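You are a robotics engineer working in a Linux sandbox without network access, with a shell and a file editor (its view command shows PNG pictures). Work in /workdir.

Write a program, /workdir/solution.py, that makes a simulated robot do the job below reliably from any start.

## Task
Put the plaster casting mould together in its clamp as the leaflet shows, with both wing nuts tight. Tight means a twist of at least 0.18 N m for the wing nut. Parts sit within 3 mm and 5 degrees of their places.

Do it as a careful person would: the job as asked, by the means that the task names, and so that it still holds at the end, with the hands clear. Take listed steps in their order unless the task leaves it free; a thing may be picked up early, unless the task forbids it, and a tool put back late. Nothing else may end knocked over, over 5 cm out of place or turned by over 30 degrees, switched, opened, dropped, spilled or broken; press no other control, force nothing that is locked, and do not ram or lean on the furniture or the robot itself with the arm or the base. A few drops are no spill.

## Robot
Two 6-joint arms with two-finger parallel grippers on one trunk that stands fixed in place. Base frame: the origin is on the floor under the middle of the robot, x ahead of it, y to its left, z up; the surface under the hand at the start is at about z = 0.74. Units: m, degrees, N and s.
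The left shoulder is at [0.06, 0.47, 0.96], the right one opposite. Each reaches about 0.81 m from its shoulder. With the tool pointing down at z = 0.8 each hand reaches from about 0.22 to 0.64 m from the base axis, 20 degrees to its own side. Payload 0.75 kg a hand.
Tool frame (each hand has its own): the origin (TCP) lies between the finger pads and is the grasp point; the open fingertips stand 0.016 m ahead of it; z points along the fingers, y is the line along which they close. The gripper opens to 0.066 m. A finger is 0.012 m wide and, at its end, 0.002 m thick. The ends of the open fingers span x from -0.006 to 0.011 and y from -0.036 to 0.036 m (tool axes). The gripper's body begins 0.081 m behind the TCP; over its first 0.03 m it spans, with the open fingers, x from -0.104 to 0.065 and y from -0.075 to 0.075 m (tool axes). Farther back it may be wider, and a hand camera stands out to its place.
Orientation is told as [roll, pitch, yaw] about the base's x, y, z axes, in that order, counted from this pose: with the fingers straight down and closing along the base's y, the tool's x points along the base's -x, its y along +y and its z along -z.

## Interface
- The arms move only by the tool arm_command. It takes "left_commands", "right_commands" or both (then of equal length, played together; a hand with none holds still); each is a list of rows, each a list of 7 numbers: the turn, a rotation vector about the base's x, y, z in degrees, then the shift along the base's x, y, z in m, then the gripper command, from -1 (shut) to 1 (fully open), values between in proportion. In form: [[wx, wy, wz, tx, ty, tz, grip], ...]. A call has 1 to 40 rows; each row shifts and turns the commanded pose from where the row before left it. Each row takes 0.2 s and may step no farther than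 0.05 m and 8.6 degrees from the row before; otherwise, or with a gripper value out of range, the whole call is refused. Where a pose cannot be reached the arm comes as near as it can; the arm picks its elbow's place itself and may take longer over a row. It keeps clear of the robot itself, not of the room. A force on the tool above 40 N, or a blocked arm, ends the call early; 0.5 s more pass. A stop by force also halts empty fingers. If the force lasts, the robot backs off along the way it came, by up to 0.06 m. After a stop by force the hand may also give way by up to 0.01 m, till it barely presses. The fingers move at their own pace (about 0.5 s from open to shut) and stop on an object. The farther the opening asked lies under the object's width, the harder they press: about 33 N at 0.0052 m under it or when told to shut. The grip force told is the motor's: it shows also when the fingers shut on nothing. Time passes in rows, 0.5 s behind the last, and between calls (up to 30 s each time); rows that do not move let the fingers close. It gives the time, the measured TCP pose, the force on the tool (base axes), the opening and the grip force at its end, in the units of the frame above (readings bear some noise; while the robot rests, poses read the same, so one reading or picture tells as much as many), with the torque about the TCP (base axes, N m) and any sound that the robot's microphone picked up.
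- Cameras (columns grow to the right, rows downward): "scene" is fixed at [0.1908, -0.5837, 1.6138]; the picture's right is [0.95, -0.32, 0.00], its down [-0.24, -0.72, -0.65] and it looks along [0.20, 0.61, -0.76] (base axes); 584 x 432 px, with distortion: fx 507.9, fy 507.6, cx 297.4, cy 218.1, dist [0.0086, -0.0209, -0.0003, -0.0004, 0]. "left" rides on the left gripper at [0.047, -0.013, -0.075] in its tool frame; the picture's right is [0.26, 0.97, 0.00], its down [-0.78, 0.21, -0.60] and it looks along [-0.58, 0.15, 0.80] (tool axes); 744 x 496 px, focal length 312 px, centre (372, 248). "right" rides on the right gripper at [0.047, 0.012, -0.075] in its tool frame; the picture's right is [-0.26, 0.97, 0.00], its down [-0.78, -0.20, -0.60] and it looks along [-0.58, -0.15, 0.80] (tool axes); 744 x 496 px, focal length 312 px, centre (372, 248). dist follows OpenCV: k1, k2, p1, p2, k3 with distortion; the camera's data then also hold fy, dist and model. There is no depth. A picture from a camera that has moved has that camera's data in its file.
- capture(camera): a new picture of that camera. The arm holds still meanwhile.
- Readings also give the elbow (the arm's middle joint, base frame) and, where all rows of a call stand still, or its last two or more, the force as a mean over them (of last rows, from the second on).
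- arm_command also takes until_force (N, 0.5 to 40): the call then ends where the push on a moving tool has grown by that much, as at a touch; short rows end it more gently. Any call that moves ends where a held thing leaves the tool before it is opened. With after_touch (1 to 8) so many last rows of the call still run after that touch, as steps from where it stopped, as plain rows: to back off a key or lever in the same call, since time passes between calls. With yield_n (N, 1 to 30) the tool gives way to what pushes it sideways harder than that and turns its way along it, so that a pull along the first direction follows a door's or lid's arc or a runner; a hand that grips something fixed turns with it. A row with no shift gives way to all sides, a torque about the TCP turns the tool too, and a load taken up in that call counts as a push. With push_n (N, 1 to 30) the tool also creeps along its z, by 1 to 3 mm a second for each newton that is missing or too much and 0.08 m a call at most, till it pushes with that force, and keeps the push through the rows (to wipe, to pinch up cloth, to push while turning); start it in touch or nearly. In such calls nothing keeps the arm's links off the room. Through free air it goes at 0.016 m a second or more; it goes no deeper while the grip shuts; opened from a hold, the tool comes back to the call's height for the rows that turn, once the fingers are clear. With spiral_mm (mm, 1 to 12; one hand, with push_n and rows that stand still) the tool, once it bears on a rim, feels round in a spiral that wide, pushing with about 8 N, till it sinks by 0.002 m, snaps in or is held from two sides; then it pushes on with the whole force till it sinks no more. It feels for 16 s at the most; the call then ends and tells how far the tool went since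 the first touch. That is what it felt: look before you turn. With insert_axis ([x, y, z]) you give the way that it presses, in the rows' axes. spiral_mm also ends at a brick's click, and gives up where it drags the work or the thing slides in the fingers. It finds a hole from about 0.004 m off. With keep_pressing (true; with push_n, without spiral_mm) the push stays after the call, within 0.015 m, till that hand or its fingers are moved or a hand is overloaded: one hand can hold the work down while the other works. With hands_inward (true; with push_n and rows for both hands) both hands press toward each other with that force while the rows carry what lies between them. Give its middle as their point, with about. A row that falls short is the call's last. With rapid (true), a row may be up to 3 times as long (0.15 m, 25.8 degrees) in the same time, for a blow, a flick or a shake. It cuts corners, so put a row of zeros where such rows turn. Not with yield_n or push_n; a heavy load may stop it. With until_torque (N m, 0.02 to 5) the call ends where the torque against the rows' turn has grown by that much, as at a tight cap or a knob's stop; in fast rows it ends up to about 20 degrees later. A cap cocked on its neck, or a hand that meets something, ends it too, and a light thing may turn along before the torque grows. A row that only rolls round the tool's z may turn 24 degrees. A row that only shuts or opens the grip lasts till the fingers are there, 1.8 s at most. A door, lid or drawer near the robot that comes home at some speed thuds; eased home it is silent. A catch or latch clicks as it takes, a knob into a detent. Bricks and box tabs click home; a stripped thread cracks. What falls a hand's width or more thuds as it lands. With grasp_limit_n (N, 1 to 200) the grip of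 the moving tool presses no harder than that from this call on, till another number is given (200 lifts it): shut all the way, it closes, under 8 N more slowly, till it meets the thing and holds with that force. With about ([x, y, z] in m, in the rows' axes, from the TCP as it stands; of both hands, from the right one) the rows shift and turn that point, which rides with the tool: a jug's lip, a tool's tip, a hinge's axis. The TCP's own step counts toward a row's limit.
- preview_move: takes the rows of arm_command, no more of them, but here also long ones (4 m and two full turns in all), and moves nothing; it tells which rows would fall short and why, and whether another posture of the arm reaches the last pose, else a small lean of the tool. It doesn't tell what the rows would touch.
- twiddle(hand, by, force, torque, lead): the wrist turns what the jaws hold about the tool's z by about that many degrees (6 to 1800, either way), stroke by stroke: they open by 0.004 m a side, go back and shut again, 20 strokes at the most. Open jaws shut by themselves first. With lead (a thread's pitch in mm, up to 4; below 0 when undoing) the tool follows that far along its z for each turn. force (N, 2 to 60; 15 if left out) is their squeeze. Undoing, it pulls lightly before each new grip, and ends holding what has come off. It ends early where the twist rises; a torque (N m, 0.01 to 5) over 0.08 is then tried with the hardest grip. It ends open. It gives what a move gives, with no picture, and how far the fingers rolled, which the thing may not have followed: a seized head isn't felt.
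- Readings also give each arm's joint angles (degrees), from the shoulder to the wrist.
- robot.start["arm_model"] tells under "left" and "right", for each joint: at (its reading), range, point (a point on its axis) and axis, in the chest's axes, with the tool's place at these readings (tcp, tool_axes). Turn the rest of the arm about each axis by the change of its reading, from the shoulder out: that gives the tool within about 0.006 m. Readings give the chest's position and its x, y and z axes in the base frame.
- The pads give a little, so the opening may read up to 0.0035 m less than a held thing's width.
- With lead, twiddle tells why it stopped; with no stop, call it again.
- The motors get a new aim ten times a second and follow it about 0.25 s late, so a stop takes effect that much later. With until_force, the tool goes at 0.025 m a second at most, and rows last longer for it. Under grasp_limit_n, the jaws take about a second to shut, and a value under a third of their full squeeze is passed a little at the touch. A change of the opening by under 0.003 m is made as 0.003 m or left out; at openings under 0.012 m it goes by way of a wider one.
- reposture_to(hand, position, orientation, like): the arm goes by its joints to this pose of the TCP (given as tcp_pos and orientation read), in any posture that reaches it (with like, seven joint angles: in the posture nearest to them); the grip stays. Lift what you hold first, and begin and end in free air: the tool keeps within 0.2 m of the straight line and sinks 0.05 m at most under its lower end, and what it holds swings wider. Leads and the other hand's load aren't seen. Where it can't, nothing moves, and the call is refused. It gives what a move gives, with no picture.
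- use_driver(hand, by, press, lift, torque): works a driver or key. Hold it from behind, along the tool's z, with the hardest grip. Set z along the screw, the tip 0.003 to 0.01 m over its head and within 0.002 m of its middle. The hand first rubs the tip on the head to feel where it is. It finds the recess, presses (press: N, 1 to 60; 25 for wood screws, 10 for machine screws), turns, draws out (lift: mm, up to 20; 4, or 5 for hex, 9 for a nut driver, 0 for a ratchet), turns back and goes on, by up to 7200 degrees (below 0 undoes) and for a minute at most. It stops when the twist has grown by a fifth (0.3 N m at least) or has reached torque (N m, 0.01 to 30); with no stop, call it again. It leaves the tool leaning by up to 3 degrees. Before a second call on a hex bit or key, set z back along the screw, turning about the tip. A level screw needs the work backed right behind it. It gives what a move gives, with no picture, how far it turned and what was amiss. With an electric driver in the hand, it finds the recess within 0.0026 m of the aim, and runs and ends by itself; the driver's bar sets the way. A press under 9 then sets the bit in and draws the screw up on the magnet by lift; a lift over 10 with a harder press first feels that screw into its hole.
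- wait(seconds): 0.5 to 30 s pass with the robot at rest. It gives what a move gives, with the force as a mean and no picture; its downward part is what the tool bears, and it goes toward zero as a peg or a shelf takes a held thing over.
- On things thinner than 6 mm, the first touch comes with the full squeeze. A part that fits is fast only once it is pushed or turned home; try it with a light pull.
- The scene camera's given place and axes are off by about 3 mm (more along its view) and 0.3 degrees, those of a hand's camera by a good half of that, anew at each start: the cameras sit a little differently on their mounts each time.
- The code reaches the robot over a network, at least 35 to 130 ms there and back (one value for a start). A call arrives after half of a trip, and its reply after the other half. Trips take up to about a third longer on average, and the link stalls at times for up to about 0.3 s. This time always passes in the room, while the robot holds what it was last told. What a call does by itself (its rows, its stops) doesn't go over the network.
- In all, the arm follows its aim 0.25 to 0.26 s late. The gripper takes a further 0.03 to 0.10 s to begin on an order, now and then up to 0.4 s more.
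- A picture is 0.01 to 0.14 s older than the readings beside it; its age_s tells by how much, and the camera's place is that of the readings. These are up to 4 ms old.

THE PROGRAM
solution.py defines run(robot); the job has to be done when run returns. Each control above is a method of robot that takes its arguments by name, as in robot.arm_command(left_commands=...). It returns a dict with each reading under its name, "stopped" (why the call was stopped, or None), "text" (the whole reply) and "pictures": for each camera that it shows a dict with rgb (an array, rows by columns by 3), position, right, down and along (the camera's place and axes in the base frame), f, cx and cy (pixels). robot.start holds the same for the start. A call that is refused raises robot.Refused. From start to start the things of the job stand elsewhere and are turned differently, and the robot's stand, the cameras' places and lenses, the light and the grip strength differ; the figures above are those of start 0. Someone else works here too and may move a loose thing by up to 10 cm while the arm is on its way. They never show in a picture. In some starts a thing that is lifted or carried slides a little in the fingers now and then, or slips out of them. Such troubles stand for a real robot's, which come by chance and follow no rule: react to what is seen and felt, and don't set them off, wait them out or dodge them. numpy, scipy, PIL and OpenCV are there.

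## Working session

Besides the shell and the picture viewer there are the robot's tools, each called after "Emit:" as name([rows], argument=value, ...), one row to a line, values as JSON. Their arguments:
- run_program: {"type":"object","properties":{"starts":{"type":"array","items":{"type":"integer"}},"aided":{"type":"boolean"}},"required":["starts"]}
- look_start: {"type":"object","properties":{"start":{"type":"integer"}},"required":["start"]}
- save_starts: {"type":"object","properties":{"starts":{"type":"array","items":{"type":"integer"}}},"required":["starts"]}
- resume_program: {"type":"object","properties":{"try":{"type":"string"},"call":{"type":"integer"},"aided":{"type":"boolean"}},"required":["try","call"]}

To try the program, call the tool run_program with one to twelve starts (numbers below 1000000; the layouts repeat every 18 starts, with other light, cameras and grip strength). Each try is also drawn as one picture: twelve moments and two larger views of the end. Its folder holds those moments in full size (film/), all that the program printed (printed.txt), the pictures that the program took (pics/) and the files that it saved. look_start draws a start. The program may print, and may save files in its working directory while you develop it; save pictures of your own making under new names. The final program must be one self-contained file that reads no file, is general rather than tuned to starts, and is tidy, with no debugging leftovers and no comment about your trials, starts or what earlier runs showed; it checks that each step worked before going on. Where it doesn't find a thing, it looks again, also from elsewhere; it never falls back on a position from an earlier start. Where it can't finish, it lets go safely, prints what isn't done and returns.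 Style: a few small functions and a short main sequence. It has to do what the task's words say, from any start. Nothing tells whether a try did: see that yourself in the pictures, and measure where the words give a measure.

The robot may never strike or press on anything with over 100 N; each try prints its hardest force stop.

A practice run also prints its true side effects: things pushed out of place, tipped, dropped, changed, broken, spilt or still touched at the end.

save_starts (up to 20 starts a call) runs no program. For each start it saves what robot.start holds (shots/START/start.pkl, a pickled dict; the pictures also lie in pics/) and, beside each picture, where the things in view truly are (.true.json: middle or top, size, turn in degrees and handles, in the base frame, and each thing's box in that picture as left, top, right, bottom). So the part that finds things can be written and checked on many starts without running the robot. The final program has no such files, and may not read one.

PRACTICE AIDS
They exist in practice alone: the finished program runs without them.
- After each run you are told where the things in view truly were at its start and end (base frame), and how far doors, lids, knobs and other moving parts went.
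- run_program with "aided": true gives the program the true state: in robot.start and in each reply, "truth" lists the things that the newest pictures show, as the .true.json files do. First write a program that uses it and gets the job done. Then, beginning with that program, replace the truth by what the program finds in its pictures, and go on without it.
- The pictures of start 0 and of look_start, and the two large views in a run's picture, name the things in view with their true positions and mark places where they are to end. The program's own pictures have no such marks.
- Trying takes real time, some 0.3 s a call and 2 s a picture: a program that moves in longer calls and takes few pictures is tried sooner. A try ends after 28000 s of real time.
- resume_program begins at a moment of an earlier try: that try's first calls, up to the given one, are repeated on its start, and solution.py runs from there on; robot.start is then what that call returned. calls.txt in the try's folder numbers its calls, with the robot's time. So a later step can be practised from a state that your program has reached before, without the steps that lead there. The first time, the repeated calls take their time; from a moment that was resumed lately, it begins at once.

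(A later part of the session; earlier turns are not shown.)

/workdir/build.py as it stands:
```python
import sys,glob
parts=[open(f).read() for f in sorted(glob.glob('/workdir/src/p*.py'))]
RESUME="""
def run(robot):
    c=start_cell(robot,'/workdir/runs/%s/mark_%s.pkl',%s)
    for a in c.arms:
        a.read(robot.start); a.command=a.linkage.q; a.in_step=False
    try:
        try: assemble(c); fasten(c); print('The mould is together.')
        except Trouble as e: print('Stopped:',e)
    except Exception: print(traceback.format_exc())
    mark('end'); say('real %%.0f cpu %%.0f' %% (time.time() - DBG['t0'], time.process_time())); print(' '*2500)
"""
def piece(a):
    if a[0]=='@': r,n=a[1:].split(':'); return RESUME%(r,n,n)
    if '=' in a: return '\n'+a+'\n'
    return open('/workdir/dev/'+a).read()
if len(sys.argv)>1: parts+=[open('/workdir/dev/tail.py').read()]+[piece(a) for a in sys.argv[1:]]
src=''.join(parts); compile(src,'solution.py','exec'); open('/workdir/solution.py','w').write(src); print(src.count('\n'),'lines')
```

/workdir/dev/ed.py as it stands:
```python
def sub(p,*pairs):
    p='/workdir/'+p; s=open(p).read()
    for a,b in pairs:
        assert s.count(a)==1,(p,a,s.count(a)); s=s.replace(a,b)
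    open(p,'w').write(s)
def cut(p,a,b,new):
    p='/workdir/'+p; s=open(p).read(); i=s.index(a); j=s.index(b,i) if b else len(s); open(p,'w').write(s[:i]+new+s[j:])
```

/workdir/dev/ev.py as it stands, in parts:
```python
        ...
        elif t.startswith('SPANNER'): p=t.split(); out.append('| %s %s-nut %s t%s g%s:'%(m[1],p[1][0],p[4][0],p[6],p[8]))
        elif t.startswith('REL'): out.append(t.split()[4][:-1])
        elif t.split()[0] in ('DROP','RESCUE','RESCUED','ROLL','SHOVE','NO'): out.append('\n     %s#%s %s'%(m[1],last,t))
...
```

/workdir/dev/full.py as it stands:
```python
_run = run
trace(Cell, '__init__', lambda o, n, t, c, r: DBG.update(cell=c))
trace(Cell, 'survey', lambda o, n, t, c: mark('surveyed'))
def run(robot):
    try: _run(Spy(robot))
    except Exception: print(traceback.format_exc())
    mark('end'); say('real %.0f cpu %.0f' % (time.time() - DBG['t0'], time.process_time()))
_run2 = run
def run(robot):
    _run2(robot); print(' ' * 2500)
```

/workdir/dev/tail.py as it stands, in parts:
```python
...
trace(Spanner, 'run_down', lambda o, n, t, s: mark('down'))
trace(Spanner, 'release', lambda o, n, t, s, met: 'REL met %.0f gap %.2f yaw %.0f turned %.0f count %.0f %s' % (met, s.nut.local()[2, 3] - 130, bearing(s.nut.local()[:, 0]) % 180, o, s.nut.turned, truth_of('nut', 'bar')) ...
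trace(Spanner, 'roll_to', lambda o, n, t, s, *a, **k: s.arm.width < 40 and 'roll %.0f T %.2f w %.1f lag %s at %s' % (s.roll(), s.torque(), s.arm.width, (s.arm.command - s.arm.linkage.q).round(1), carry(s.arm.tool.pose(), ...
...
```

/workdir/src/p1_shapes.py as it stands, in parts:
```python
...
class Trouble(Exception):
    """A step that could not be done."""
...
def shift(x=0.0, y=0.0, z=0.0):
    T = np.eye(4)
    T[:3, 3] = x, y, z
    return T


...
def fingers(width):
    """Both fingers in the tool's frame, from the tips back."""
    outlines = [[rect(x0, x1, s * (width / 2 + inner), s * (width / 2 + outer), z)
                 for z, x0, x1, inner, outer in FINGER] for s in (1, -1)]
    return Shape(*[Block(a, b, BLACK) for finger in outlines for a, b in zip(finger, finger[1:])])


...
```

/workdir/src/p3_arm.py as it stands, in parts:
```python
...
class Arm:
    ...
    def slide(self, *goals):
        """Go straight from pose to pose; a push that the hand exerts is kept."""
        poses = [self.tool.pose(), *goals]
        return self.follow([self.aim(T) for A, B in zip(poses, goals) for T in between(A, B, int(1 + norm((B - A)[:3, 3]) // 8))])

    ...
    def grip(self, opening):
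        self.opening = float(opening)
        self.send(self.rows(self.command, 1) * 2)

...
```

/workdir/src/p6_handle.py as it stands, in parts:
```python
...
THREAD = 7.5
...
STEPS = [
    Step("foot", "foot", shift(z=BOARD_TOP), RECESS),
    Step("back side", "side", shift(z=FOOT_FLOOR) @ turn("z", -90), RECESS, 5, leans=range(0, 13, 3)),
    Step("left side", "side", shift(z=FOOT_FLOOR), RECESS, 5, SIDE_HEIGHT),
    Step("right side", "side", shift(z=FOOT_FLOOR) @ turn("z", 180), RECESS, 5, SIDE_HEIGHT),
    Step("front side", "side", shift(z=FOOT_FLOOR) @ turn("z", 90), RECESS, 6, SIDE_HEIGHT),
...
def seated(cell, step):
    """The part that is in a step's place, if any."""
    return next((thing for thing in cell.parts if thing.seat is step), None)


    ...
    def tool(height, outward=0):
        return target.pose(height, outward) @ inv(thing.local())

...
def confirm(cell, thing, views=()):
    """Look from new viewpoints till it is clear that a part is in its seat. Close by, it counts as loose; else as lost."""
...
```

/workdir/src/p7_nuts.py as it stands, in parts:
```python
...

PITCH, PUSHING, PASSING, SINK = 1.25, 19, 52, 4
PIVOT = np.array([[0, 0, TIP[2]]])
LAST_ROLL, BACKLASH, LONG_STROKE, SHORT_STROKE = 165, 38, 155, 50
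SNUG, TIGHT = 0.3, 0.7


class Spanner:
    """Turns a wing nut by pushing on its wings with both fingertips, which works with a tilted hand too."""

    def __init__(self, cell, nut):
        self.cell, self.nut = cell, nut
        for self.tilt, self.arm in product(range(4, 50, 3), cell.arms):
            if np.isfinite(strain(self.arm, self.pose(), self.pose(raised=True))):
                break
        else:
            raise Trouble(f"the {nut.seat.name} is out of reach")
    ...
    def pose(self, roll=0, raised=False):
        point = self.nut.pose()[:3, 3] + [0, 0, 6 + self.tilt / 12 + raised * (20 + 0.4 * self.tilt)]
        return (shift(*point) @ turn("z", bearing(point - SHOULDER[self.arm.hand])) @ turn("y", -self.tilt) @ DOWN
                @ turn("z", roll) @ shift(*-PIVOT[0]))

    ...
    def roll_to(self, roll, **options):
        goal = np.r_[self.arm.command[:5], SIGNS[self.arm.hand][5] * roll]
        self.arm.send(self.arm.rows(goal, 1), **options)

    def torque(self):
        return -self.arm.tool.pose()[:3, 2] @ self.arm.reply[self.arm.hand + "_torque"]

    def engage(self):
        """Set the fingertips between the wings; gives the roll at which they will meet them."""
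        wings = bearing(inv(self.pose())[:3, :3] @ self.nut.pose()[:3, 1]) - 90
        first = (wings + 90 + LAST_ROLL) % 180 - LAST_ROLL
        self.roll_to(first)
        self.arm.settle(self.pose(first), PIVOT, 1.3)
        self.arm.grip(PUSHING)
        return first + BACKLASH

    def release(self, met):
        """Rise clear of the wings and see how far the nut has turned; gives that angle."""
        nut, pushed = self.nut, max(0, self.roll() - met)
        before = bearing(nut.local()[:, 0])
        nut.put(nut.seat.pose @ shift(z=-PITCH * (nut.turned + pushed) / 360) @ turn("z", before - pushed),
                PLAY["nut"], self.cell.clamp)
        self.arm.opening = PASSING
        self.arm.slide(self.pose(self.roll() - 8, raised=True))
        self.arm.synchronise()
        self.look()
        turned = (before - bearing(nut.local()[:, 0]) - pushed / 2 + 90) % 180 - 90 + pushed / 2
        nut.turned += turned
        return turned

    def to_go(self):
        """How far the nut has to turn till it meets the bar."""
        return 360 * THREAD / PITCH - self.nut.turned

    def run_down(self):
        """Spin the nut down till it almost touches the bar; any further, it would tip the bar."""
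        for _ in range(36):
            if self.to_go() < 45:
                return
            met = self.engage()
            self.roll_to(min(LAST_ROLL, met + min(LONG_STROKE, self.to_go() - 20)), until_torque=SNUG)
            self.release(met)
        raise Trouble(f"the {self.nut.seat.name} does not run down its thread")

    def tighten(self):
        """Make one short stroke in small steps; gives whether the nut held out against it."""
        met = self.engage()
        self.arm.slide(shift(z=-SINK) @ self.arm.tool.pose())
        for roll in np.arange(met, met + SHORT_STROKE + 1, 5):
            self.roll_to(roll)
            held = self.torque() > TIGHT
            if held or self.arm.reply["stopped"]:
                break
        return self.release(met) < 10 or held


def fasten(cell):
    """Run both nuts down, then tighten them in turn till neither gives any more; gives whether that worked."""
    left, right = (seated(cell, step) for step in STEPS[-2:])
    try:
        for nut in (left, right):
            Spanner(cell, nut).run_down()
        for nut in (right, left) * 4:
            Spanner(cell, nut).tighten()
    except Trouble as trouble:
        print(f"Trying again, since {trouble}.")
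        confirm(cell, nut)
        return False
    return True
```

```bash
cd /workdir/dev; python - <<'EOF'
from ed import *
sub('src/p7_nuts.py',
 ("PITCH, PUSHING, PASSING, SINK = 1.25, 19, 52, 4\n","PITCH, SINK = 1.25, 4\nPASSING, SPINNING, TIGHTENING = 52, 22, 19\n"),
 ("SNUG, TIGHT = 0.3, 0.7\n","SNUG, TIGHT = 0.3, 0.65\n"),
 ("class Spanner:\n",'''def to_go(nut):
    """How far a nut has to turn till it meets the bar; beyond that, it clamps the mould."""
    return 360 * THREAD / PITCH - nut.turned


class Spanner:
'''),
 ("    def engage(self):\n","    def engage(self, opening):\n"),
 ("self.arm.grip(PUSHING)","self.arm.grip(opening)"),
 ("Rise clear of the wings and see how far the nut has turned; gives that angle.","Rise clear of the wings and see how far the nut has turned; gives how far it stayed behind the fingers."),
 ("        return turned\n","        return pushed - turned\n"))
cut('src/p7_nuts.py',"    def to_go(self):",None,'''    def run_down(self):
        """Spin the nut down till it almost touches the bar; any further, it would tip the bar."""
        stalled = 0
        while to_go(self.nut) > 45 and stalled < 6:
            before, met = to_go(self.nut), self.engage(SPINNING)
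            self.roll_to(min(LAST_ROLL, met + min(LONG_STROKE, before - 20)), until_torque=SNUG)
            self.release(met)
            stalled += before - to_go(self.nut) < 10
        if to_go(self.nut) > 400:
            raise Trouble(f"the {self.nut.seat.name} does not run down its thread")

    def tighten(self):
        """Make one short stroke in small steps; gives whether the nut held out against it."""
        met = self.engage(TIGHTENING)
        self.arm.slide(shift(z=-SINK) @ self.arm.tool.pose())
        for roll in np.arange(met, met + SHORT_STROKE + 1, 5):
            self.roll_to(roll)
            held = self.torque() > TIGHT
            if held or self.arm.reply["stopped"]:
                break
        return self.release(met) > SHORT_STROKE / 2 or held


def fasten(cell):
    """Run both nuts down, then tighten them by turns, which keeps the bar level; gives whether both got tight."""
    nuts, held = [seated(cell, step) for step in STEPS[-2:]], []
    try:
        for nut in nuts:
            Spanner(cell, nut).run_down()
        for nut in nuts[::-1] * 7:
            held.append(Spanner(cell, nut).tighten())
            if held[-2:] == [True, True] and max(map(to_go, nuts)) < 10 and sum(map(to_go, nuts)) < -60:
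                return True
    except Trouble as trouble:
        print(f"Trying again, since {trouble}.")
        confirm(cell, nut)
    return False
''')
sub('dev/tail.py',("yaw %.0f turned %.0f count","yaw %.0f behind %.0f count"))
sub('dev/ev.py',("out.append(t.split()[4][:-1])","out.append(t.split()[10] if 'count' in t else t.split()[4][:-1])"))
EOF
cd ..; python build.py full.py
```

```text
1994 lines
```

Emit:
run_program(starts=[122,123,124,125,126,127,128,129,130,131,132,133], aided=true)

```text
start 122: the program ran to its end; ended at 1353 s after 789 calls; force stops 0; side effects: none; picture: runs/069_start122/film.png
truly, at the start (base frame, m): mould foot middle [0.411, 0.392, 0.754], turned -135.0 degrees; mould side middle [0.496, -0.164, 0.775], turned 57.0 degrees; mould side middle [0.43, -0.301, 0.775], turned -48.0 degrees; mould side middle [0.515, -0.053, 0.775], turned -159.0 degrees; mould side middle [0.655, 0.121, 0.775], turned -115.0 degrees; pouring collar middle [0.43, 0.602, 0.751], turned -14.0 degrees; clamp bar middle [0.653, 0.438, 0.746], turned 151.0 degrees; wing nut middle [0.354, 0.063, 0.75], turned -32.0 degrees; wing nut middle [0.303, 0.22, 0.75], turned -64.0 degrees
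truly, at the end (base frame, m): mould foot middle [0.485, 0.15, 0.772], turned 180.0 degrees; mould side middle [0.486, 0.18, 0.807], turned -180.0 degrees; mould side middle [0.486, 0.119, 0.807], turned 0.0 degrees; mould side middle [0.456, 0.15, 0.807], turned -90.0 degrees; pouring collar middle [0.486, 0.149, 0.847], turned -90.0 degrees; clamp bar middle [0.485, 0.149, 0.864], turned 90.0 degrees; wing nut middle [0.485, 0.235, 0.88], turned 26.0 degrees; wing nut middle [0.485, 0.065, 0.88], turned 171.0 degrees

start 123: the program ran to its end; ended at 1605 s after 922 calls; force stops 1, the hardest at 49 N; side effects: none; picture: runs/069_start123/film.png
truly, at the start (base frame, m): mould foot middle [0.329, 0.135, 0.754], turned -117.0 degrees; mould side middle [0.383, -0.308, 0.775], turned -115.0 degrees; mould side middle [0.492, -0.408, 0.775], turned -9.0 degrees; mould side middle [0.643, 0.017, 0.775], turned -74.0 degrees; mould side middle [0.487, -0.266, 0.775], turned 84.0 degrees; pouring collar middle [0.619, 0.528, 0.751], turned 133.0 degrees; clamp bar middle [0.612, 0.296, 0.746], turned -95.0 degrees; wing nut middle [0.516, -0.153, 0.75], turned 37.0 degrees; wing nut middle [0.308, -0.185, 0.75], turned 40.0 degrees
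truly, at the end (base frame, m): mould foot middle [0.535, 0.05, 0.772], turned -180.0 degrees; mould side middle [0.506, 0.049, 0.807], turned -90.0 degrees; mould side middle [0.536, 0.08, 0.807], turned -180.0 degrees; mould side middle [0.536, 0.019, 0.807], turned 0.0 degrees; pouring collar middle [0.536, 0.05, 0.847], turned 90.0 degrees; clamp bar middle [0.536, 0.051, 0.864], turned -90.0 degrees; wing nut middle [0.535, 0.135, 0.88], turned 9.0 degrees; wing nut middle [0.535, -0.035, 0.88], turned 5.0 degrees

start 124: the program ran to its end; ended at 1615 s after 836 calls; force stops 0; side effects: none; picture: runs/069_start124/film.png
truly, at the start (base frame, m): mould foot middle [0.343, 0.307, 0.754], turned 65.0 degrees; mould side middle [0.304, -0.208, 0.775], turned 132.0 degrees; mould side middle [0.311, 0.04, 0.775], turned 118.0 degrees; mould side middle [0.727, -0.149, 0.775], turned -172.0 degrees; mould side middle [0.477, -0.181, 0.775], turned 112.0 degrees; pouring collar middle [0.381, 0.533, 0.751], turned 33.0 degrees; clamp bar middle [0.559, 0.402, 0.746], turned 118.0 degrees; wing nut middle [0.469, -0.021, 0.75], turned -30.0 degrees; wing nut middle [0.609, -0.045, 0.75], turned -173.0 degrees
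truly, at the end (base frame, m): mould foot middle [0.486, 0.15, 0.772], turned 0.0 degrees; mould side middle [0.456, 0.15, 0.807], turned -90.0 degrees; mould side middle [0.486, 0.12, 0.807], turned 0.0 degrees; mould side middle [0.486, 0.18, 0.807], turned 180.0 degrees; pouring collar middle [0.487, 0.15, 0.847], turned -90.0 degrees; clamp bar middle [0.485, 0.149, 0.864], turned 90.0 degrees; wing nut middle [0.485, 0.235, 0.88], turned 1.0 degrees; wing nut middle [0.485, 0.065, 0.88], turned 169.0 degrees

start 125: the program ran to its end; ended at 1513 s after 918 calls; force stops 1, the hardest at 40 N; side effects: none; picture: runs/069_start125/film.png
truly, at the start (base frame, m): mould foot middle [0.351, 0.178, 0.754], turned -90.0 degrees; mould side middle [0.366, -0.011, 0.775], turned 88.0 degrees; mould side middle [0.398, -0.245, 0.775], turned -180.0 degrees; mould side middle [0.657, -0.306, 0.775], turned -50.0 degrees; mould side middle [0.57, -0.222, 0.775], turned 104.0 degrees; pouring collar middle [0.421, 0.401, 0.751], turned -77.0 degrees; clamp bar middle [0.649, 0.328, 0.746], turned 102.0 degrees; wing nut middle [0.486, -0.156, 0.75], turned 117.0 degrees; wing nut middle [0.312, -0.142, 0.75], turned 11.0 degrees
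truly, at the end (base frame, m): mould foot middle [0.536, 0.049, 0.772], turned 180.0 degrees; mould side middle [0.566, 0.049, 0.807], turned 90.0 degrees; mould side middle [0.536, 0.018, 0.807], turned 0.0 degrees; mould side middle [0.506, 0.049, 0.807], turned -90.0 degrees; mould side middle [0.536, 0.08, 0.807], turned 180.0 degrees; pouring collar middle [0.535, 0.049, 0.847], turned 0.0 degrees; clamp bar middle [0.534, 0.049, 0.864], turned 90.0 degrees; wing nut middle [0.535, -0.035, 0.88], turned 9.0 degrees; wing nut middle [0.535, 0.135, 0.88], turned 22.0 degrees

start 126: the program ran to its end; ended at 1348 s after 761 calls; force stops 0; side effects: none; picture: runs/069_start126/film.png
truly, at the start (base frame, m): mould foot middle [0.335, 0.266, 0.754], turned 130.0 degrees; mould side middle [0.441, -0.287, 0.775], turned 176.0 degrees; mould side middle [0.316, -0.048, 0.775], turned -31.0 degrees; mould side middle [0.613, 0.074, 0.775], turned 25.0 degrees; mould side middle [0.619, -0.157, 0.775], turned -78.0 degrees; pouring collar middle [0.369, 0.452, 0.751], turned 80.0 degrees; clamp bar middle [0.518, 0.3, 0.746], turned 78.0 degrees; wing nut middle [0.555, -0.333, 0.75], turned -33.0 degrees; wing nut middle [0.357, -0.148, 0.75], turned 101.0 degrees
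truly, at the end (base frame, m): mould foot middle [0.486, 0.0, 0.772], turned 0.0 degrees; mould side middle [0.486, 0.03, 0.807], turned 180.0 degrees; mould side middle [0.456, 0.0, 0.807], turned -90.0 degrees; mould side middle [0.486, -0.031, 0.807], turned 0.0 degrees; pouring collar middle [0.486, -0.001, 0.847], turned -90.0 degrees; clamp bar middle [0.485, 0.0, 0.864], turned 90.0 degrees; wing nut middle [0.485, 0.085, 0.88], turned -38.0 degrees; wing nut middle [0.485, -0.085, 0.88], turned 110.0 degrees

start 127: the program ran to its end; ended at 2346 s after 1445 calls; force stops 0; side effects: none; picture: runs/069_start127/film.png
truly, at the start (base frame, m): mould foot middle [0.481, 0.252, 0.754], turned 154.0 degrees; mould side middle [0.579, -0.138, 0.775], turned -86.0 degrees; mould side middle [0.432, -0.034, 0.775], turned 154.0 degrees; mould side middle [0.567, -0.354, 0.775], turned 164.0 degrees; mould side middle [0.323, -0.118, 0.775], turned -125.0 degrees; pouring collar middle [0.476, 0.444, 0.751], turned 51.0 degrees; clamp bar middle [0.661, 0.426, 0.746], turned 56.0 degrees; wing nut middle [0.597, -0.271, 0.75], turned 16.0 degrees; wing nut middle [0.445, 0.037, 0.75], turned 45.0 degrees
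truly, at the end (base frame, m): mould foot middle [0.585, 0.049, 0.772], turned 90.0 degrees; mould side middle [0.585, 0.079, 0.807], turned -180.0 degrees; mould side middle [0.556, 0.049, 0.807], turned -90.0 degrees; mould side middle [0.586, 0.019, 0.807], turned 0.0 degrees; pouring collar middle [0.586, 0.048, 0.847], turned -90.0 degrees; clamp bar middle [0.584, 0.05, 0.864], turned -90.0 degrees; wing nut middle [0.585, -0.035, 0.88], turned -39.0 degrees; wing nut middle [0.585, 0.135, 0.88], turned -72.0 degrees

start 128: the program ran to its end; ended at 1271 s after 765 calls; force stops 0; side effects: none; picture: runs/069_start128/film.png
truly, at the start (base frame, m): mould foot middle [0.427, 0.229, 0.754], turned -1.0 degrees; mould side middle [0.544, -0.203, 0.775], turned 157.0 degrees; mould side middle [0.464, -0.331, 0.775], turned 127.0 degrees; mould side middle [0.635, 0.075, 0.775], turned -61.0 degrees; mould side middle [0.626, -0.325, 0.775], turned -74.0 degrees; pouring collar middle [0.468, 0.42, 0.751], turned -178.0 degrees; clamp bar middle [0.72, 0.291, 0.746], turned -12.0 degrees; wing nut middle [0.433, -0.213, 0.75], turned -40.0 degrees; wing nut middle [0.298, -0.268, 0.75], turned -61.0 degrees
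truly, at the end (base frame, m): mould foot middle [0.486, -0.001, 0.772], turned -90.0 degrees; mould side middle [0.486, 0.029, 0.807], turned -180.0 degrees; mould side middle [0.516, -0.001, 0.807], turned 90.0 degrees; mould side middle [0.455, -0.001, 0.807], turned -90.0 degrees; mould side middle [0.486, -0.031, 0.807], turned 0.0 degrees; pouring collar middle [0.485, -0.002, 0.847], turned -90.0 degrees; clamp bar middle [0.484, 0.0, 0.864], turned -90.0 degrees; wing nut middle [0.485, 0.085, 0.88], turned 34.0 degrees; wing nut middle [0.485, -0.085, 0.88], turned 151.0 degrees

start 129: the program ran to its end; ended at 1395 s after 840 calls; force stops 0; side effects: none; picture: runs/069_start129/film.png
truly, at the start (base frame, m): mould foot middle [0.502, 0.153, 0.754], turned -168.0 degrees; mould side middle [0.383, -0.015, 0.775], turned -22.0 degrees; mould side middle [0.393, -0.311, 0.775], turned 148.0 degrees; mould side middle [0.682, -0.22, 0.775], turned 38.0 degrees; mould side middle [0.5, -0.306, 0.775], turned -57.0 degrees; pouring collar middle [0.547, 0.311, 0.751], turned -115.0 degrees; clamp bar middle [0.67, 0.225, 0.746], turned 88.0 degrees; wing nut middle [0.709, -0.348, 0.75], turned 34.0 degrees; wing nut middle [0.609, -0.487, 0.75], turned -32.0 degrees
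truly, at the end (base frame, m): mould foot middle [0.535, -0.05, 0.772], turned -90.0 degrees; mould side middle [0.536, -0.079, 0.807], turned 0.0 degrees; mould side middle [0.506, -0.049, 0.807], turned -90.0 degrees; mould side middle [0.536, -0.019, 0.807], turned 180.0 degrees; pouring collar middle [0.537, -0.049, 0.847], turned -180.0 degrees; clamp bar middle [0.536, -0.049, 0.864], turned -90.0 degrees; wing nut middle [0.535, -0.135, 0.88], turned 3.0 degrees; wing nut middle [0.535, 0.035, 0.88], turned 4.0 degrees

start 130: the program ran to its end; ended at 1217 s after 703 calls; force stops 0; side effects: none; picture: runs/069_start130/film.png
truly, at the start (base frame, m): mould foot middle [0.351, 0.371, 0.754], turned -149.0 degrees; mould side middle [0.571, -0.103, 0.775], turned 55.0 degrees; mould side middle [0.397, 0.222, 0.775], turned -6.0 degrees; mould side middle [0.486, 0.025, 0.775], turned 168.0 degrees; mould side middle [0.385, -0.091, 0.775], turned 62.0 degrees; pouring collar middle [0.39, 0.63, 0.751], turned -61.0 degrees; clamp bar middle [0.683, 0.358, 0.746], turned 83.0 degrees; wing nut middle [0.692, 0.111, 0.75], turned 162.0 degrees; wing nut middle [0.405, 0.107, 0.75], turned 135.0 degrees
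truly, at the end (base frame, m): mould foot middle [0.535, 0.249, 0.772], turned -180.0 degrees; mould side middle [0.506, 0.249, 0.807], turned -90.0 degrees; mould side middle [0.536, 0.279, 0.807], turned -180.0 degrees; mould side middle [0.566, 0.249, 0.807], turned 90.0 degrees; mould side middle [0.536, 0.218, 0.807], turned 0.0 degrees; pouring collar middle [0.537, 0.248, 0.847], turned 0.0 degrees; clamp bar middle [0.535, 0.249, 0.864], turned 90.0 degrees; wing nut middle [0.535, 0.335, 0.88], turned -135.0 degrees; wing nut middle [0.535, 0.165, 0.88], turned 175.0 degrees

start 131: the program ran to its end; ended at 1193 s after 704 calls; force stops 0; side effects: none; picture: runs/069_start131/film.png
truly, at the start (base frame, m): mould foot middle [0.373, 0.192, 0.754], turned 62.0 degrees; mould side middle [0.619, -0.093, 0.775], turned 75.0 degrees; mould side middle [0.476, -0.407, 0.775], turned -112.0 degrees; mould side middle [0.321, -0.018, 0.775], turned -132.0 degrees; mould side middle [0.559, -0.326, 0.775], turned 90.0 degrees; pouring collar middle [0.334, 0.444, 0.751], turned 114.0 degrees; clamp bar middle [0.58, 0.334, 0.746], turned -43.0 degrees; wing nut middle [0.372, -0.215, 0.75], turned -89.0 degrees; wing nut middle [0.45, -0.194, 0.75], turned 96.0 degrees
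truly, at the end (base frame, m): mould foot middle [0.485, 0.001, 0.772], turned 0.0 degrees; mould side middle [0.516, 0.001, 0.807], turned 90.0 degrees; mould side middle [0.456, 0.001, 0.807], turned -90.0 degrees; mould side middle [0.486, 0.031, 0.807], turned -180.0 degrees; mould side middle [0.486, -0.03, 0.807], turned 0.0 degrees; pouring collar middle [0.487, 0.0, 0.847], turned -180.0 degrees; clamp bar middle [0.485, -0.001, 0.864], turned -91.0 degrees; wing nut middle [0.485, -0.085, 0.88], turned -91.0 degrees; wing nut middle [0.485, 0.085, 0.88], turned -173.0 degrees

start 132: the program ran to its end; ended at 1309 s after 752 calls; force stops 0; side effects: none; picture: runs/069_start132/film.png
truly, at the start (base frame, m): mould foot middle [0.338, 0.238, 0.754], turned 84.0 degrees; mould side middle [0.517, -0.194, 0.775], turned 62.0 degrees; mould side middle [0.576, -0.311, 0.775], turned 154.0 degrees; mould side middle [0.667, -0.062, 0.775], turned -100.0 degrees; mould side middle [0.334, -0.271, 0.775], turned -12.0 degrees; pouring collar middle [0.443, 0.43, 0.751], turned 149.0 degrees; clamp bar middle [0.659, 0.129, 0.746], turned 91.0 degrees; wing nut middle [0.396, -0.153, 0.75], turned -3.0 degrees; wing nut middle [0.316, -0.057, 0.75], turned -174.0 degrees
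truly, at the end (base frame, m): mould foot middle [0.486, -0.001, 0.772], turned 0.0 degrees; mould side middle [0.486, -0.031, 0.807], turned 0.0 degrees; mould side middle [0.456, -0.001, 0.807], turned -90.0 degrees; mould side middle [0.486, 0.029, 0.807], turned 179.0 degrees; pouring collar middle [0.486, -0.002, 0.847], turned -1.0 degrees; clamp bar middle [0.485, -0.001, 0.864], turned 89.0 degrees; wing nut middle [0.485, -0.085, 0.88], turned -101.0 degrees; wing nut middle [0.485, 0.085, 0.88], turned 119.0 degrees

start 133: the program ran to its end; ended at 1943 s after 1073 calls; force stops 3, the hardest at 40 N; side effects: none; picture: runs/069_start133/film.png
truly, at the start (base frame, m): mould foot middle [0.38, 0.238, 0.754], turned -66.0 degrees; mould side middle [0.527, -0.052, 0.775], turned -26.0 degrees; mould side middle [0.435, -0.245, 0.775], turned -134.0 degrees; mould side middle [0.541, -0.302, 0.775], turned -113.0 degrees; mould side middle [0.523, -0.153, 0.775], turned 109.0 degrees; pouring collar middle [0.527, 0.418, 0.751], turned -25.0 degrees; clamp bar middle [0.726, 0.434, 0.746], turned 58.0 degrees; wing nut middle [0.314, -0.046, 0.75], turned -65.0 degrees; wing nut middle [0.465, 0.099, 0.75], turned 22.0 degrees
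truly, at the end (base frame, m): mould foot middle [0.585, 0.1, 0.772], turned -180.0 degrees; mould side middle [0.586, 0.069, 0.807], turned 0.0 degrees; mould side middle [0.556, 0.099, 0.807], turned -89.0 degrees; mould side middle [0.586, 0.129, 0.807], turned -180.0 degrees; pouring collar middle [0.586, 0.098, 0.847], turned 91.0 degrees; clamp bar middle [0.585, 0.101, 0.864], turned -89.0 degrees; wing nut middle [0.585, 0.185, 0.88], turned 25.0 degrees; wing nut middle [0.585, 0.015, 0.88], turned -94.0 degrees
```

```bash
cd /workdir/dev; python t25.py 69; python ev.py 69 | cut -c1-2600
```

```text
069_start122 | R 2128+2171=4299(0.22) | L 2172+2171=4343(0.28) | R 2172+2200=4372(0.71) | L 2209+2200=4409(0.65) 

069_start123 | R 2143+2536=4679(0.46) | L 2182+2536=4718(0.46) | R 2182+2577=4759(0.54) | L 2187+2577=4764(0.81) | R 2186+2611=4797(0.34) | L 2226+2611=4837(0.35) | R 2225+2647=4872(0.55) | L 2226+2647=4873(2.15) | R 2226+2648=4874(0.51) 

069_start124 | R 2133+2184=4317(0.26) | L 2182+2184=4366(0.24) | R 2182+2199=4381(0.68) | L 2219+2199=4418(0.73) 

069_start125 | R 2130+2204=4334(0.18) | L 2171+2204=4375(0.21) | R 2171+2244=4415(0.34) | L 2208+2244=4452(0.59) | R 2208+2279=4487(0.60) | L 2210+2279=4489(0.67) | R 2210+2279=4489(0.23) | L 2212+2279=4491(0.69) | R 2212+2281=4493(0.22) | L 2213+2281=4494(0.73) | R 2213+2284=4497(0.20) | L 2214+2284=4498(0.71) | R 2214+2286=4500(0.72) 

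069_start126 | R 2134+2180=4314(0.26) | L 2187+2180=4367(0.23) | R 2187+2200=4387(0.78) | L 2228+2200=4428(0.79) 

069_start127 | R 2130+2108=4238(0.13) | L 2182+2108=4290(0.20) | R 2181+2087=4268(0.18) | L 2221+2087=4308(0.28) | R 2221+2081=4302(0.20) | L 2259+2081=4340(0.53) | R 2258+2111=4369(0.24) | L 2263+2111=4374(0.68) | R 2263+2111=4374(0.24) | L 2267+2110=4377(0.82) | R 2266+2143=4409(0.38) | L 2269+2143=4412(0.50) | R 2269+2142=4411(0.25) | L 2273+2142=4415(0.40) | L | R | R 2273+2142=4415(0.25) | L 2274+2142=4416(0.92) | R 2274+2143=4417(0.32) | L 2275+2143=4418(0.95) | R 2275+2145=4420(0.69) | L 2275+2145=4420(0.79) | R 2275+2146=4421(0.15) | L 2277+2146=4423(1.00) | R 2277+2146=4423(0.23) | L 2292+2146=4438(0.68) | R 2292+2146=4438(0.30) | L 2293+2146=4439(0.63) | R 2293+2146=4439(0.26) | L 2293+2146=4439(0.82) | L | R | R 2293+2146=4439(0.10) | L 2293+2146=4439(0.49) | R 2292+2151=4443(0.66) | L 2293+2151=4444(0.97) | R 2292+2155=4447(0.13) 

069_start128 | R 2130+2181=4311(0.23) | L 2180+2181=4361(0.35) | R 2180+2196=4376(0.66) | L 2182+2196=4378(0.20) | R 2182+2205=4387(0.83) | L 2200+2205=4405(0.66) 

069_start129 | R 2121+2188=4309(0.23) | L 2156+2188=4344(0.35) | R 2156+2229=4385(0.70) | L 2189+2228=4417(0.61) | R 2189+2232=4421(0.95) | L 2201+2232=4433(0.72) 

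069_start130 | R 2135+2177=4312(0.20) | L 2192+2177=4369(0.45) | R 2192+2210=4402(0.67) | L 2206+2210=4416(0.68) 

069_start131 | R 2131+2182=4313(0.27) | L 2176+2182=4358(0.30) | R 2176+2221=4397(0.73) | L 2197+2221=4418(0.68) 

069_start132 | R 2131+2184=4315(0.15) | L 2191+2183=4374(0.28) | R 2191+2228=4419(0.51) | L 2235+2228=4463(0.52) | R 2235+2230=4465(0.81) | L 2251+2230=4481(0.69) 

069_start133 | R 2133+2167=4300(0.48) | L 2179+2167=4346(0.34) | R 2179+2201=4380(0.48) | L 2192+2201=4393(0.69) | R 2191+2241=4432(0.41) | L 2192+2241=4433(0.74) | R 2192+2255=4447(0.28) | L 2195+2255=4450(1.16) | R 2194+2291=4485(0.44) | L 2195+2291=4486(1.43) | R 2195+2299=4494(0.39) 

== 069_start122 survey 28 | 38#11 foot l t5/w42 (4,-0) | 72#24 side r t5/w16 * () | 96#30 side l t-5/w16 (1) | 127#41 side r t5/w16 * () | 149#47 side l t5/w16 [173 confirm side 0 calls -> loose] (13,4,0) UNSEATED | 183#62 side l t5/w16 (11,3,1) | 220#77 side r t-15/w16 * () | 244#83 side l t-5/w16 (13,2,0) | 280#98 side l t50/s40/w16 * () | 301#104 side l t5/w16 (15,6,0) 
  !! Trying again, since the collar is not where it was.
  | 350#123 collar l t20/w24 (6,0) | 386#136 bar l t-10/w50 (25,14,0) | 419#151 nut l t5/w38 (6,0) | 450#164 nut l t-15/w38 (8,1) | 477 l-nut l t4 g7.79: 142 285 398 540 680 821 940 1082 1225 1367 1480 1622 1768 1911 2019 2128 | 588 r-nut l t4 g7.41: 142 279 426 553 697 833 972 1093 1234 1376 1512 1629 1773 1913 2053 2127 | 707 r-nut l t4 g-0.10: 2171 | 728 l-nut l t4 g-0.00: 2172 | 749 r-nut l t4 g0.11: 2200 | 770 l-nut l t4 g0.08: 2208 
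  !! The mould is together and both wing nuts are tight.
  real 2517 cpu 362
== 069_start123 survey 25 | 37#10 side l t-50/s10/l5/w16 * () | 62#17 foot l t-20/w42 
  !! Trying again, since the foot has slipped out of the hand.
  [75 confirm foot 5 calls -> foot] 
  !! Trying again, since the side has slipped out of the hand.
  | 100#27 side l t-35/l5/w16 (2,1) | 132#40 side r t5/w16 * () | 154#46 side l t-15/w16 (16,1) | 190#59 side r t-35/l5/w16 
  !! Trying again, since the side has turned too far in the hand.
  * () | 214#65 side l t35/w16 (13,6,2) | 251#80 side r t5/w16 * () | 272#86 side l t-15/w16 (15,3,0) 
  !! Trying again, since the collar is not where it was.
  
  !! Trying again, since the collar is not where it was.
  | 314#103 collar l t-15/w24 (7,0) | 350#116 bar l t30/w50 (26,12,-0) | 387#131 nut r t5/w38 * () | 407#137 nut l t-10/w38 (3,0) | 438#150 nut r t-25/w38 (8,0) | 465 l-nut l t4 g7.88: 140 285 406 553 698 842 946 1090 1231 1381 1486 1632 1775 1919 2031 2143 | 579 r-nut r t19 g7.80: 145 292 421 564 710 862 994 1112 1202 1231 1379 1429 1574 1616 1760 1869 2011 [711 STOP : force on tool passed its limit at 49 N ] 2078 2025 2132 | 733 r-nut r t19 g0.03: 2176 | 755 l-nut l t4 g0.25: 2182 | 777 r-nut r t19 g-0.16: 2217 | 799 l-nut l t4 g0.20: 2186 | 815 r-nut r t19 g-0.42: 2250 | 839 l-nut l t4 g0.20: 2225 | 863 r-nut r t19 g-0.30: 2287 | 888 l-nut l t4 g0.14: 2226 | 903 r-nut r t19 g-0.44: 2287 
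  !! The mould is together and both wing nuts are tight.
  real 2899 cpu 399
== 069_start124 survey 34 | 43#13 foot l t5/w42 
  !! Trying again, since the foot has slipped out of the hand.
  | 59#18 foot l t-10/w42 (3,0) | 98#31 side l t-5/w16 
  !! Trying again, since the side has slipped out of the hand.
  
  !! Trying again, since the fingers did not get a good hold of the side.
  
  !! Trying again, since the side is not where it was.
  | 141#42 side l t-35/l-5/w16 (5,4,0) | 179#57 side r t-20/w16 * () | 201#63 side l t-20/w16 (15,1) 
  !! Trying again, since the side is not where it was.
  | 245#79 side r t-55/w16 * () | 268#86 side l t-20/w16 (15,0) 
     289#96 RESCUE side at [356. 98. 15.] back r 475 dir 259 
     301#98 ROLL left cost 0.2 opening 58 tool z [29. 15. -95.] 
     306#100 RESCUED True side at [316. 79. 35.] up r 467 dir 82 | 317#103 side l t10/w16 (14,4,1) | 355#118 collar l t5/w24 
  !! Trying again, since the collar has slipped out of the hand.
  | 373#123 collar l t20/w24 (4,0) | 404#136 bar l t5/w50 (24,11,0) | 441#151 nut r t-20/w38 * () | 469#159 nut l t5/w38 (4,0) | 500#172 nut r t-35/w18 (8,-0) | 529 l-nut l t4 g7.87: 148 295 444 571 719 866 1013 1160 1285 1434 1582 1729 1876 2024 2134 | 642 r-nut l t4 g7.28: 147 304 449 597 730 877 1025 1172 1317 1448 1604 1751 1899 2041 2138 | 758 r-nut l t4 g-0.51: 2183 | 780 l-nut l t4 g-0.01: 2182 | 801 r-nut l t4 g0.01: 2198 | 816 l-nut l t4 g0.09: 2219 
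  !! The mould is together and both wing nuts are tight.
  real 3069 cpu 571
== 069_start125 survey 25 | 37#10 foot l t-20/w42 (5,0) | 71#23 side l t-35/l5/w16 (1) | 102#34 side r t0/w16 * () | 126#40 side l t-15/w16 (15,4,2) | 165#55 side r t35/l-5/w16 
  !! Trying again, since the side has turned too far in the hand.
  * () | 187#61 side l t-35/w16 (18,6,0) | 224#76 side r t20/w16 * () | 248#82 side l t-15/w16 (15,6,-0) | 286#97 collar l t15/w24 (7,0) | 322#110 bar l t-30/w50 (27,26,30,37,25,11,-0) | 377#133 nut l t-25/w38 (7,1) | 408#146 nut r t-25/w38 (6,0) | 434 l-nut l t4 g7.60: 146 285 408 496 [465 STOP : force on tool passed its limit at 40 N ] 503 648 769 912 1059 1207 1353 1491 1639 1781 1924 2032 2130 | 561 r-nut r t19 g7.80: 146 297 445 577 721 870 1011 1158 1297 1446 1595 1736 1811 1962 2114 2132 | 682 r-nut r t19 g0.09: 2204 | 705 l-nut l t4 g0.17: 2170 | 727 r-nut r t16 g-0.08: 2244 | 750 l-nut l t4 g0.34: 2208 | 773 r-nut r t16 g-0.26: 2279 | 796 l-nut l t4 g0.22: 2209 | 811 r-nut r t16 g-0.41: 2279 | 826 l-nut l t4 g0.11: 2211 | 842 r-nut r t19 g-0.58: 2279 | 859 l-nut l t4 g0.26: 2212 | 874 r-nut r t19 g-0.50: 2282 | 889 l-nut l t4 g0.27: 2213 | 906 r-nut r t19 g-0.57: 2282 
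  !! The mould is together and both wing nuts are tight.
  real 2722 cpu 366
== 069_start126 survey 25 | 38#10 foot l t25/w42 (3,-0) | 75#23 side r t30/l5/w16 (6,1) | 111#36 side r t5/w16 * () | 133#42 side l t-15/w16 (16,2,1) | 171#57 side r t25/l5/w16 * () | 192#63 side r t-15/w16 (14,1) | 227#76 side l t-20/l-20/w16 * () | 248#82 side l t-15/w16 (11,6,1) | 286#97 collar l t-15/w24 (3,0) | 321#110 bar l t-30/w50 (30,20,-0) | 360#125 nut r t5/w38 * () | 382#131 nut l t-10/w38 (11,0) | 417#144 nut r t-10/w38 (5,0) | 442 l-nut l t4 g7.79: 147 295 449 596 731 880 1027 1173 1321 1452 1602 1753 1900 2053 2134 | 553 r-nut r t4 g7.57: 143 289 403 545 682 820 942 1085 1223 1366 1493 1643 1795 1934 2076 2129 | 673 r-nut r t4 g0.14: 2180 | 698 l-nut l t4 g0.06: 2188 | 721 r-nut r t4 g-0.01: 2200 | 742 l-nut l t4 g0.42: 2229 
  !! The mould is together and both wing nuts are tight.
  real 2455 cpu 340
== 069_start127 survey 28 | 39#11 foot l t35/w42 (9,2) | 79#24 side l t30/l-5/w16 (0) 
  !! Trying again, since the side is not where it was.
  
  !! Trying again, since the side is not where it was.
  
  !! Trying again, since the side is not where it was.
  
  !! Trying again, since the side is not where it was.
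  | 136#43 side r t-25/w16 * () | 160#49 side l t-30/w16 (12,1) | 195#62 side l t45/l5/w16 (13,3,0) 
  !! Trying again, since the side is not where it was.
  | 246#80 side r t-25/w16 * () | 271#86 side l t-25/l5/w16 (11,1) | 310#100 collar l t30/w24 (9,0) | 344#113 bar l t40/w50 
  !! Trying again, since the bar has slipped out of the hand.
  | 363#118 bar l t40/w50 (25,11,1) | 401#133 nut l t-20/w38 (6,0) | 434#146 nut r t-35/w38 (7,0) | 462 l-nut l t13 g7.62: 148 294 443 576 701 810 930 1076 1185 1294 1440 1587 1729 1871 2008 2130 | 586 r-nut r t28 g7.55: 82 213 317 395 540 665 699 799 940 1031 1171 1275 1397 1451 1587 1697 1782 1884 1974 2084 2074 2078 2113 2125 | 771 r-nut r t28 g0.18: 2107 | 795 l-nut l t13 g-0.07: 2181 | 818 r-nut r t28 g0.15: 2085 | 840 l-nut l t13 g-0.08: 2221 | 862 r-nut r t28 g0.17: 2079 | 884 l-nut l t13 g-0.35: 2259 | 907 r-nut r t28 g0.08: 2109 | 932 l-nut l t13 g-0.45: 2264 | 948 r-nut r t28 g0.35: 2108 | 971 l-nut l t13 g-0.47: 2267 | 988 r-nut r t28 g0.27: 2140 | 1012 l-nut l t13 g-0.53: 2270 | 1034 r-nut r t28 g0.18: 2140 | 1056 l-nut l t13 g-0.54: 2273 | 1070 l-nut l t13 g-0.35: | 1075 r-nut r t28 g0.17: | 1077 r-nut r t28 g0.22: 2140 | 1097 l-nut l t13 g-0.39: 2274 | 1113 r-nut r t28 g0.16: 2140 | 1135 l-nut l t13 g-0.50: 2275 | 1150 r-nut r t28 g0.15: 2142 | 1166 l-nut l t13 g-0.40: 2275 | 1183 r-nut r t28 g0.09: 2143 | 1207 l-nut l t13 g-0.40: 2276 | 1222 r-nut r t28 g0.06: 2143 | 1244 l-nut l t13 g-0.54: 2291 | 1262 r-nut r t28 g0.18: 2142 | 1287 l-nut l t13 g-0.45: 2291 | 1309 r-nut r t28 g0.13: 2143 | 1331 l-nut l t13 g-0.37: 2292 | 1345 l-nut l t13 g-0.49: | 1350 r-nut r t28 g0.17: | 1352 r-nut r t28 g0.27: 2143 | 1374 l-nut l t13 g-0.38: 2291 | 1389 r-nut r t28 g0.18: 2148 | 1411 l-nut l t13 g-0.42: 2292 | 1426 r-nut r t28 g0.21: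 2152 
  !! The mould is together and both wing nuts are tight.
  real 3763 cpu 486
== 069_start128 survey 25 | 37#10 foot l t-20/w42 (4,4,16,17,4,-0) | 88#31 side r t30/l5/w16 (0) | 118#42 side r t5/w16 * () | 141#48 side l t-15/w16 (15,5,2) | 182#63 side r t-15/w16 (14,1) | 215#76 side l t-35/w16 * () | 236#82 side l t-15/w16 (14,0) | 270#95 collar l t-15/w24 (7,0) | 303#108 bar l t-30/w50 (22,16,-0) | 342#123 nut r t5/w38 * () | 364#129 nut l t-10/w38 (0) | 392#140 nut r t15/w38 (7,-0) | 419 l-nut l t4 g7.87: 146 283 416 568 721 866 1015 1137 1233 1382 1506 1656 1804 1952 2095 2130 | 545 r-nut r t4 g7.41: 148 284 432 580 729 880 993 1142 1290 1437 1588 1713 1861 2013 2130 | 651 r-nut r t4 g0.38: 2181 | 676 l-nut l t4 g0.28: 2180 | 700 r-nut r t4 g0.25: 2196 | 717 l-nut l t4 g0.05: 2182 | 734 r-nut r t4 g0.15: 2204 | 750 l-nut l t4 g0.10: 2200 
  !! The mould is together and both wing nuts are tight.
  real 2310 cpu 315
== 069_start129 survey 25 | 38#10 foot l t5/w42 * () 
  !! Trying again, since the foot is not where it was.
  | 64#17 foot r t-20/w42 (1) | 93#28 side r t30/l5/w16 (1) | 124#39 side r t35/w16 (12,2,1) | 161#54 side r t-15/w16 (13,4,0) | 199#69 side r t-30/w16 * () | 224#75 side r t-15/w16 (14,5,0) | 263#90 collar l t5/w24 * () | 284#96 collar r t-30/w24 (2,1) | 318#109 bar l t40/s16/w50 * () | 343#115 bar r t-30/w50 (26,18,-0) | 386#130 nut r t5/w38 * () | 408#136 nut l t-25/w38 (4,0) | 442#149 nut r t-25/w18 (7,0) | 469 l-nut l t19 g7.72: 140 280 381 523 665 808 919 1059 1194 1269 1412 1551 1607 1750 1889 1999 2120 | 598 r-nut r t4 g7.41: 146 290 432 578 699 842 986 1132 1244 1387 1533 1675 1822 1958 2104 2139 | 716 r-nut r t4 g0.08: 2188 | 738 l-nut l t19 g-0.00: 2155 | 762 r-nut r t4 g-0.14: 2229 | 786 l-nut l t19 g-0.00: 2188 | 808 r-nut r t4 g-0.27: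 2232 | 825 l-nut l t19 g-0.16: 2200 
  !! The mould is together and both wing nuts are tight.
  real 2521 cpu 327
== 069_start130 survey 25 | 38#10 nut l t-40/s-18/w4 * () | 58#16 foot l t5/w42 (3,-0) | 89#29 side l t-15/w16 (0) | 118#40 side l t10/w16 (14,4,0) | 157#55 side r t-5/w16 * () | 180#61 side l t5/w16 (17,1) | 215#74 side r t-20/w16 * () | 239#80 side l t10/w16 (14,1) | 273#93 collar l t10/w24 (5,-0) | 308#106 bar l t0/l5/w10 * () | 329#112 bar l t5/w50 (27,15,0) | 366#127 nut l t0/w38 (4,0) | 397#140 nut l t-5/w38 (6,1) | 422 l-nut l t4 g7.87: 146 292 405 551 698 844 990 1128 1274 1420 1566 1711 1845 1992 2135 | 527 r-nut l t4 g7.42: 147 293 438 557 707 854 1007 1153 1284 1431 1578 1726 1871 1996 2133 | 633 r-nut l t4 g-0.27: 2177 | 655 l-nut l t4 g-0.00: 2192 | 676 r-nut l t4 g-0.18: 2211 | 693 l-nut l t4 g-0.09: 2206 
  !! The mould is together and both wing nuts are tight.
  real 2164 cpu 293
== 069_start131 survey 39 | 50#14 foot l t-15/w42 (5,0) | 86#27 side r t-35/l-5/w16 (6,0) | 123#40 side l t-15/w16 (15,1) | 158#53 side r t-15/w16 (16,3,0) | 199#68 side r t-15/w16 (12,2,0) | 236#83 collar l t15/w24 (4,-0) | 270#96 bar l t-25/w50 (26,11,3) | 306#111 nut r t5/w38 * () | 327#117 nut l t-5/w38 (7,7,20,13,5,1) | 377#138 nut r t-10/w38 (9,1) | 401 l-nut l t4 g7.87: 147 295 444 571 717 863 1025 1172 1286 1432 1582 1729 1876 2011 2132 | 508 r-nut r t4 g7.53: 144 290 405 551 695 837 944 1088 1238 1382 1485 1630 1775 1923 2078 2130 | 620 r-nut r t4 g0.31: 2182 | 643 l-nut l t4 g-0.07: 2176 | 666 r-nut r t4 g0.09: 2220 | 688 l-nut l t4 g0.29: 2197 
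  !! The mould is together and both wing nuts are tight.
  real 2308 cpu 333
== 069_start132 survey 25 | 37#10 foot l t-20/w42 (9,3,2) | 77#25 side r t-35/w16 (1) | 105#36 side r t-5/w16 * () | 129#42 side l t-15/w16 (15,4,1) | 170#57 side r t-20/w16 (15,0) | 207#70 side r t45/s-10/l10/w16 * () | 232#76 side r t-15/w16 (15,5,2) | 272#91 collar l t-15/w24 (3,0) | 309#104 bar l t-25/l15/w10 * () | 328#110 bar l t-30/w50 (21,0) | 364#123 nut l t-10/w38 (8,1) | 397#136 nut r t-10/w38 (2) | 420 l-nut l t4 g7.72: 149 298 447 554 710 868 1014 1163 1281 1433 1583 1731 1879 1993 2131 | 535 r-nut r t4 g7.42: 147 301 406 553 705 853 1001 1125 1273 1417 1565 1714 1847 2009 2133 | 633 r-nut r t4 g0.14: 2184 | 657 l-nut l t4 g0.27: 2192 | 680 r-nut r t4 g-0.12: 2229 | 703 l-nut l t4 g0.44: 2236 | 726 r-nut r t4 g-0.21: 2230 | 740 l-nut l t4 g-0.04: 2251 
  !! The mould is together and both wing nuts are tight.
  real 2450 cpu 334
== 069_start133 survey 39 | 52#14 foot l t25/w42 (3,-0) | 89#27 side r t-5/w16 * () | 111#33 side l t30/l-5/w16 (0) | 141#44 side r t5/w16 * () | 165#50 side l t-20/w16 (15,4,4,13,17,1) | 214#71 side l t-40/w16 (12,1) | 249#84 side r t5/w16 * () | 270#90 side l t-20/w16 
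  !! Trying again, since the side has slipped out of the hand.
  
     283#94 RESCUE side at [423. -17. 11.] ridge r 580 dir 158 
     293#96 ROLL right cost 0.4 opening 66 tool z [28. 16. -95.] 
     302#99 RESCUED True side at [422. -19. 11.] ridge r 579 dir 158 
     302#99 RESCUE side at [422. -19. 11.] ridge r 579 dir 158 
     316#101 ROLL left cost 0.4 opening 66 tool z [36. 1. -93.] 
     328#105 RESCUED True side at [418. -19. 11.] ridge r 576 dir 158 
     328#105 RESCUE side at [418. -19. 11.] ridge r 576 dir 158 
     339#107 ROLL right cost 0.4 opening 66 tool z [28. 16. -95.] 
     345#109 RESCUED True side at [380. -41. 35.] up r 535 dir 156 | 357#112 side l t-20/w16 (13,0) | 393#125 collar l t20/w24 (4,0) | 431#138 bar l t40/s-12/w50 * () | 453#144 bar l t35/w50 (31,17,-0) | 492#159 nut l t-15/w38 (7,1) | 526#172 nut l t-40/w38 (3,0) | 551 l-nut l t7 g7.50: 144 292 440 576 723 877 1025 1171 1289 1436 1579 1728 1878 2013 2133 | 664 r-nut l t34 g7.16: 116 246 303 374 401 437 526 593 684 789 897 1031 1145 1211 1337 1431 1532 [801 STOP : force on tool passed its limit at 40 N ] [802 STOP : force on tool passed its limit at 40 N ] [803 STOP STOPPED stopped : force on tool passed its limit at 40 N ] 1611 1756 1775 1771 [841 STOP : torque grew by amount asked] 1820 1959 2107 2142 | 869 r-nut l t34 g0.10: 2170 | 890 l-nut l t7 g-0.04: 2179 | 911 r-nut l t34 g0.07: 2205 | 933 l-nut l t7 g-0.00: 2191 | 948 r-nut l t34 g-0.04: 2245 | 969 l-nut l t7 g-0.09: 2192 | 981 r-nut l t34 g0.13: 2258 | 999 l-nut l t7 g0.02: 2195 | 1013 r-nut l t34 g0.10: 2294 | 1039 l-nut l t7 g-0.04: 2196 | 1052 r-nut l t34 g0.02: 2302 
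  !! The mould is together and both wing nuts are tight.
  real 3733 cpu 618
```

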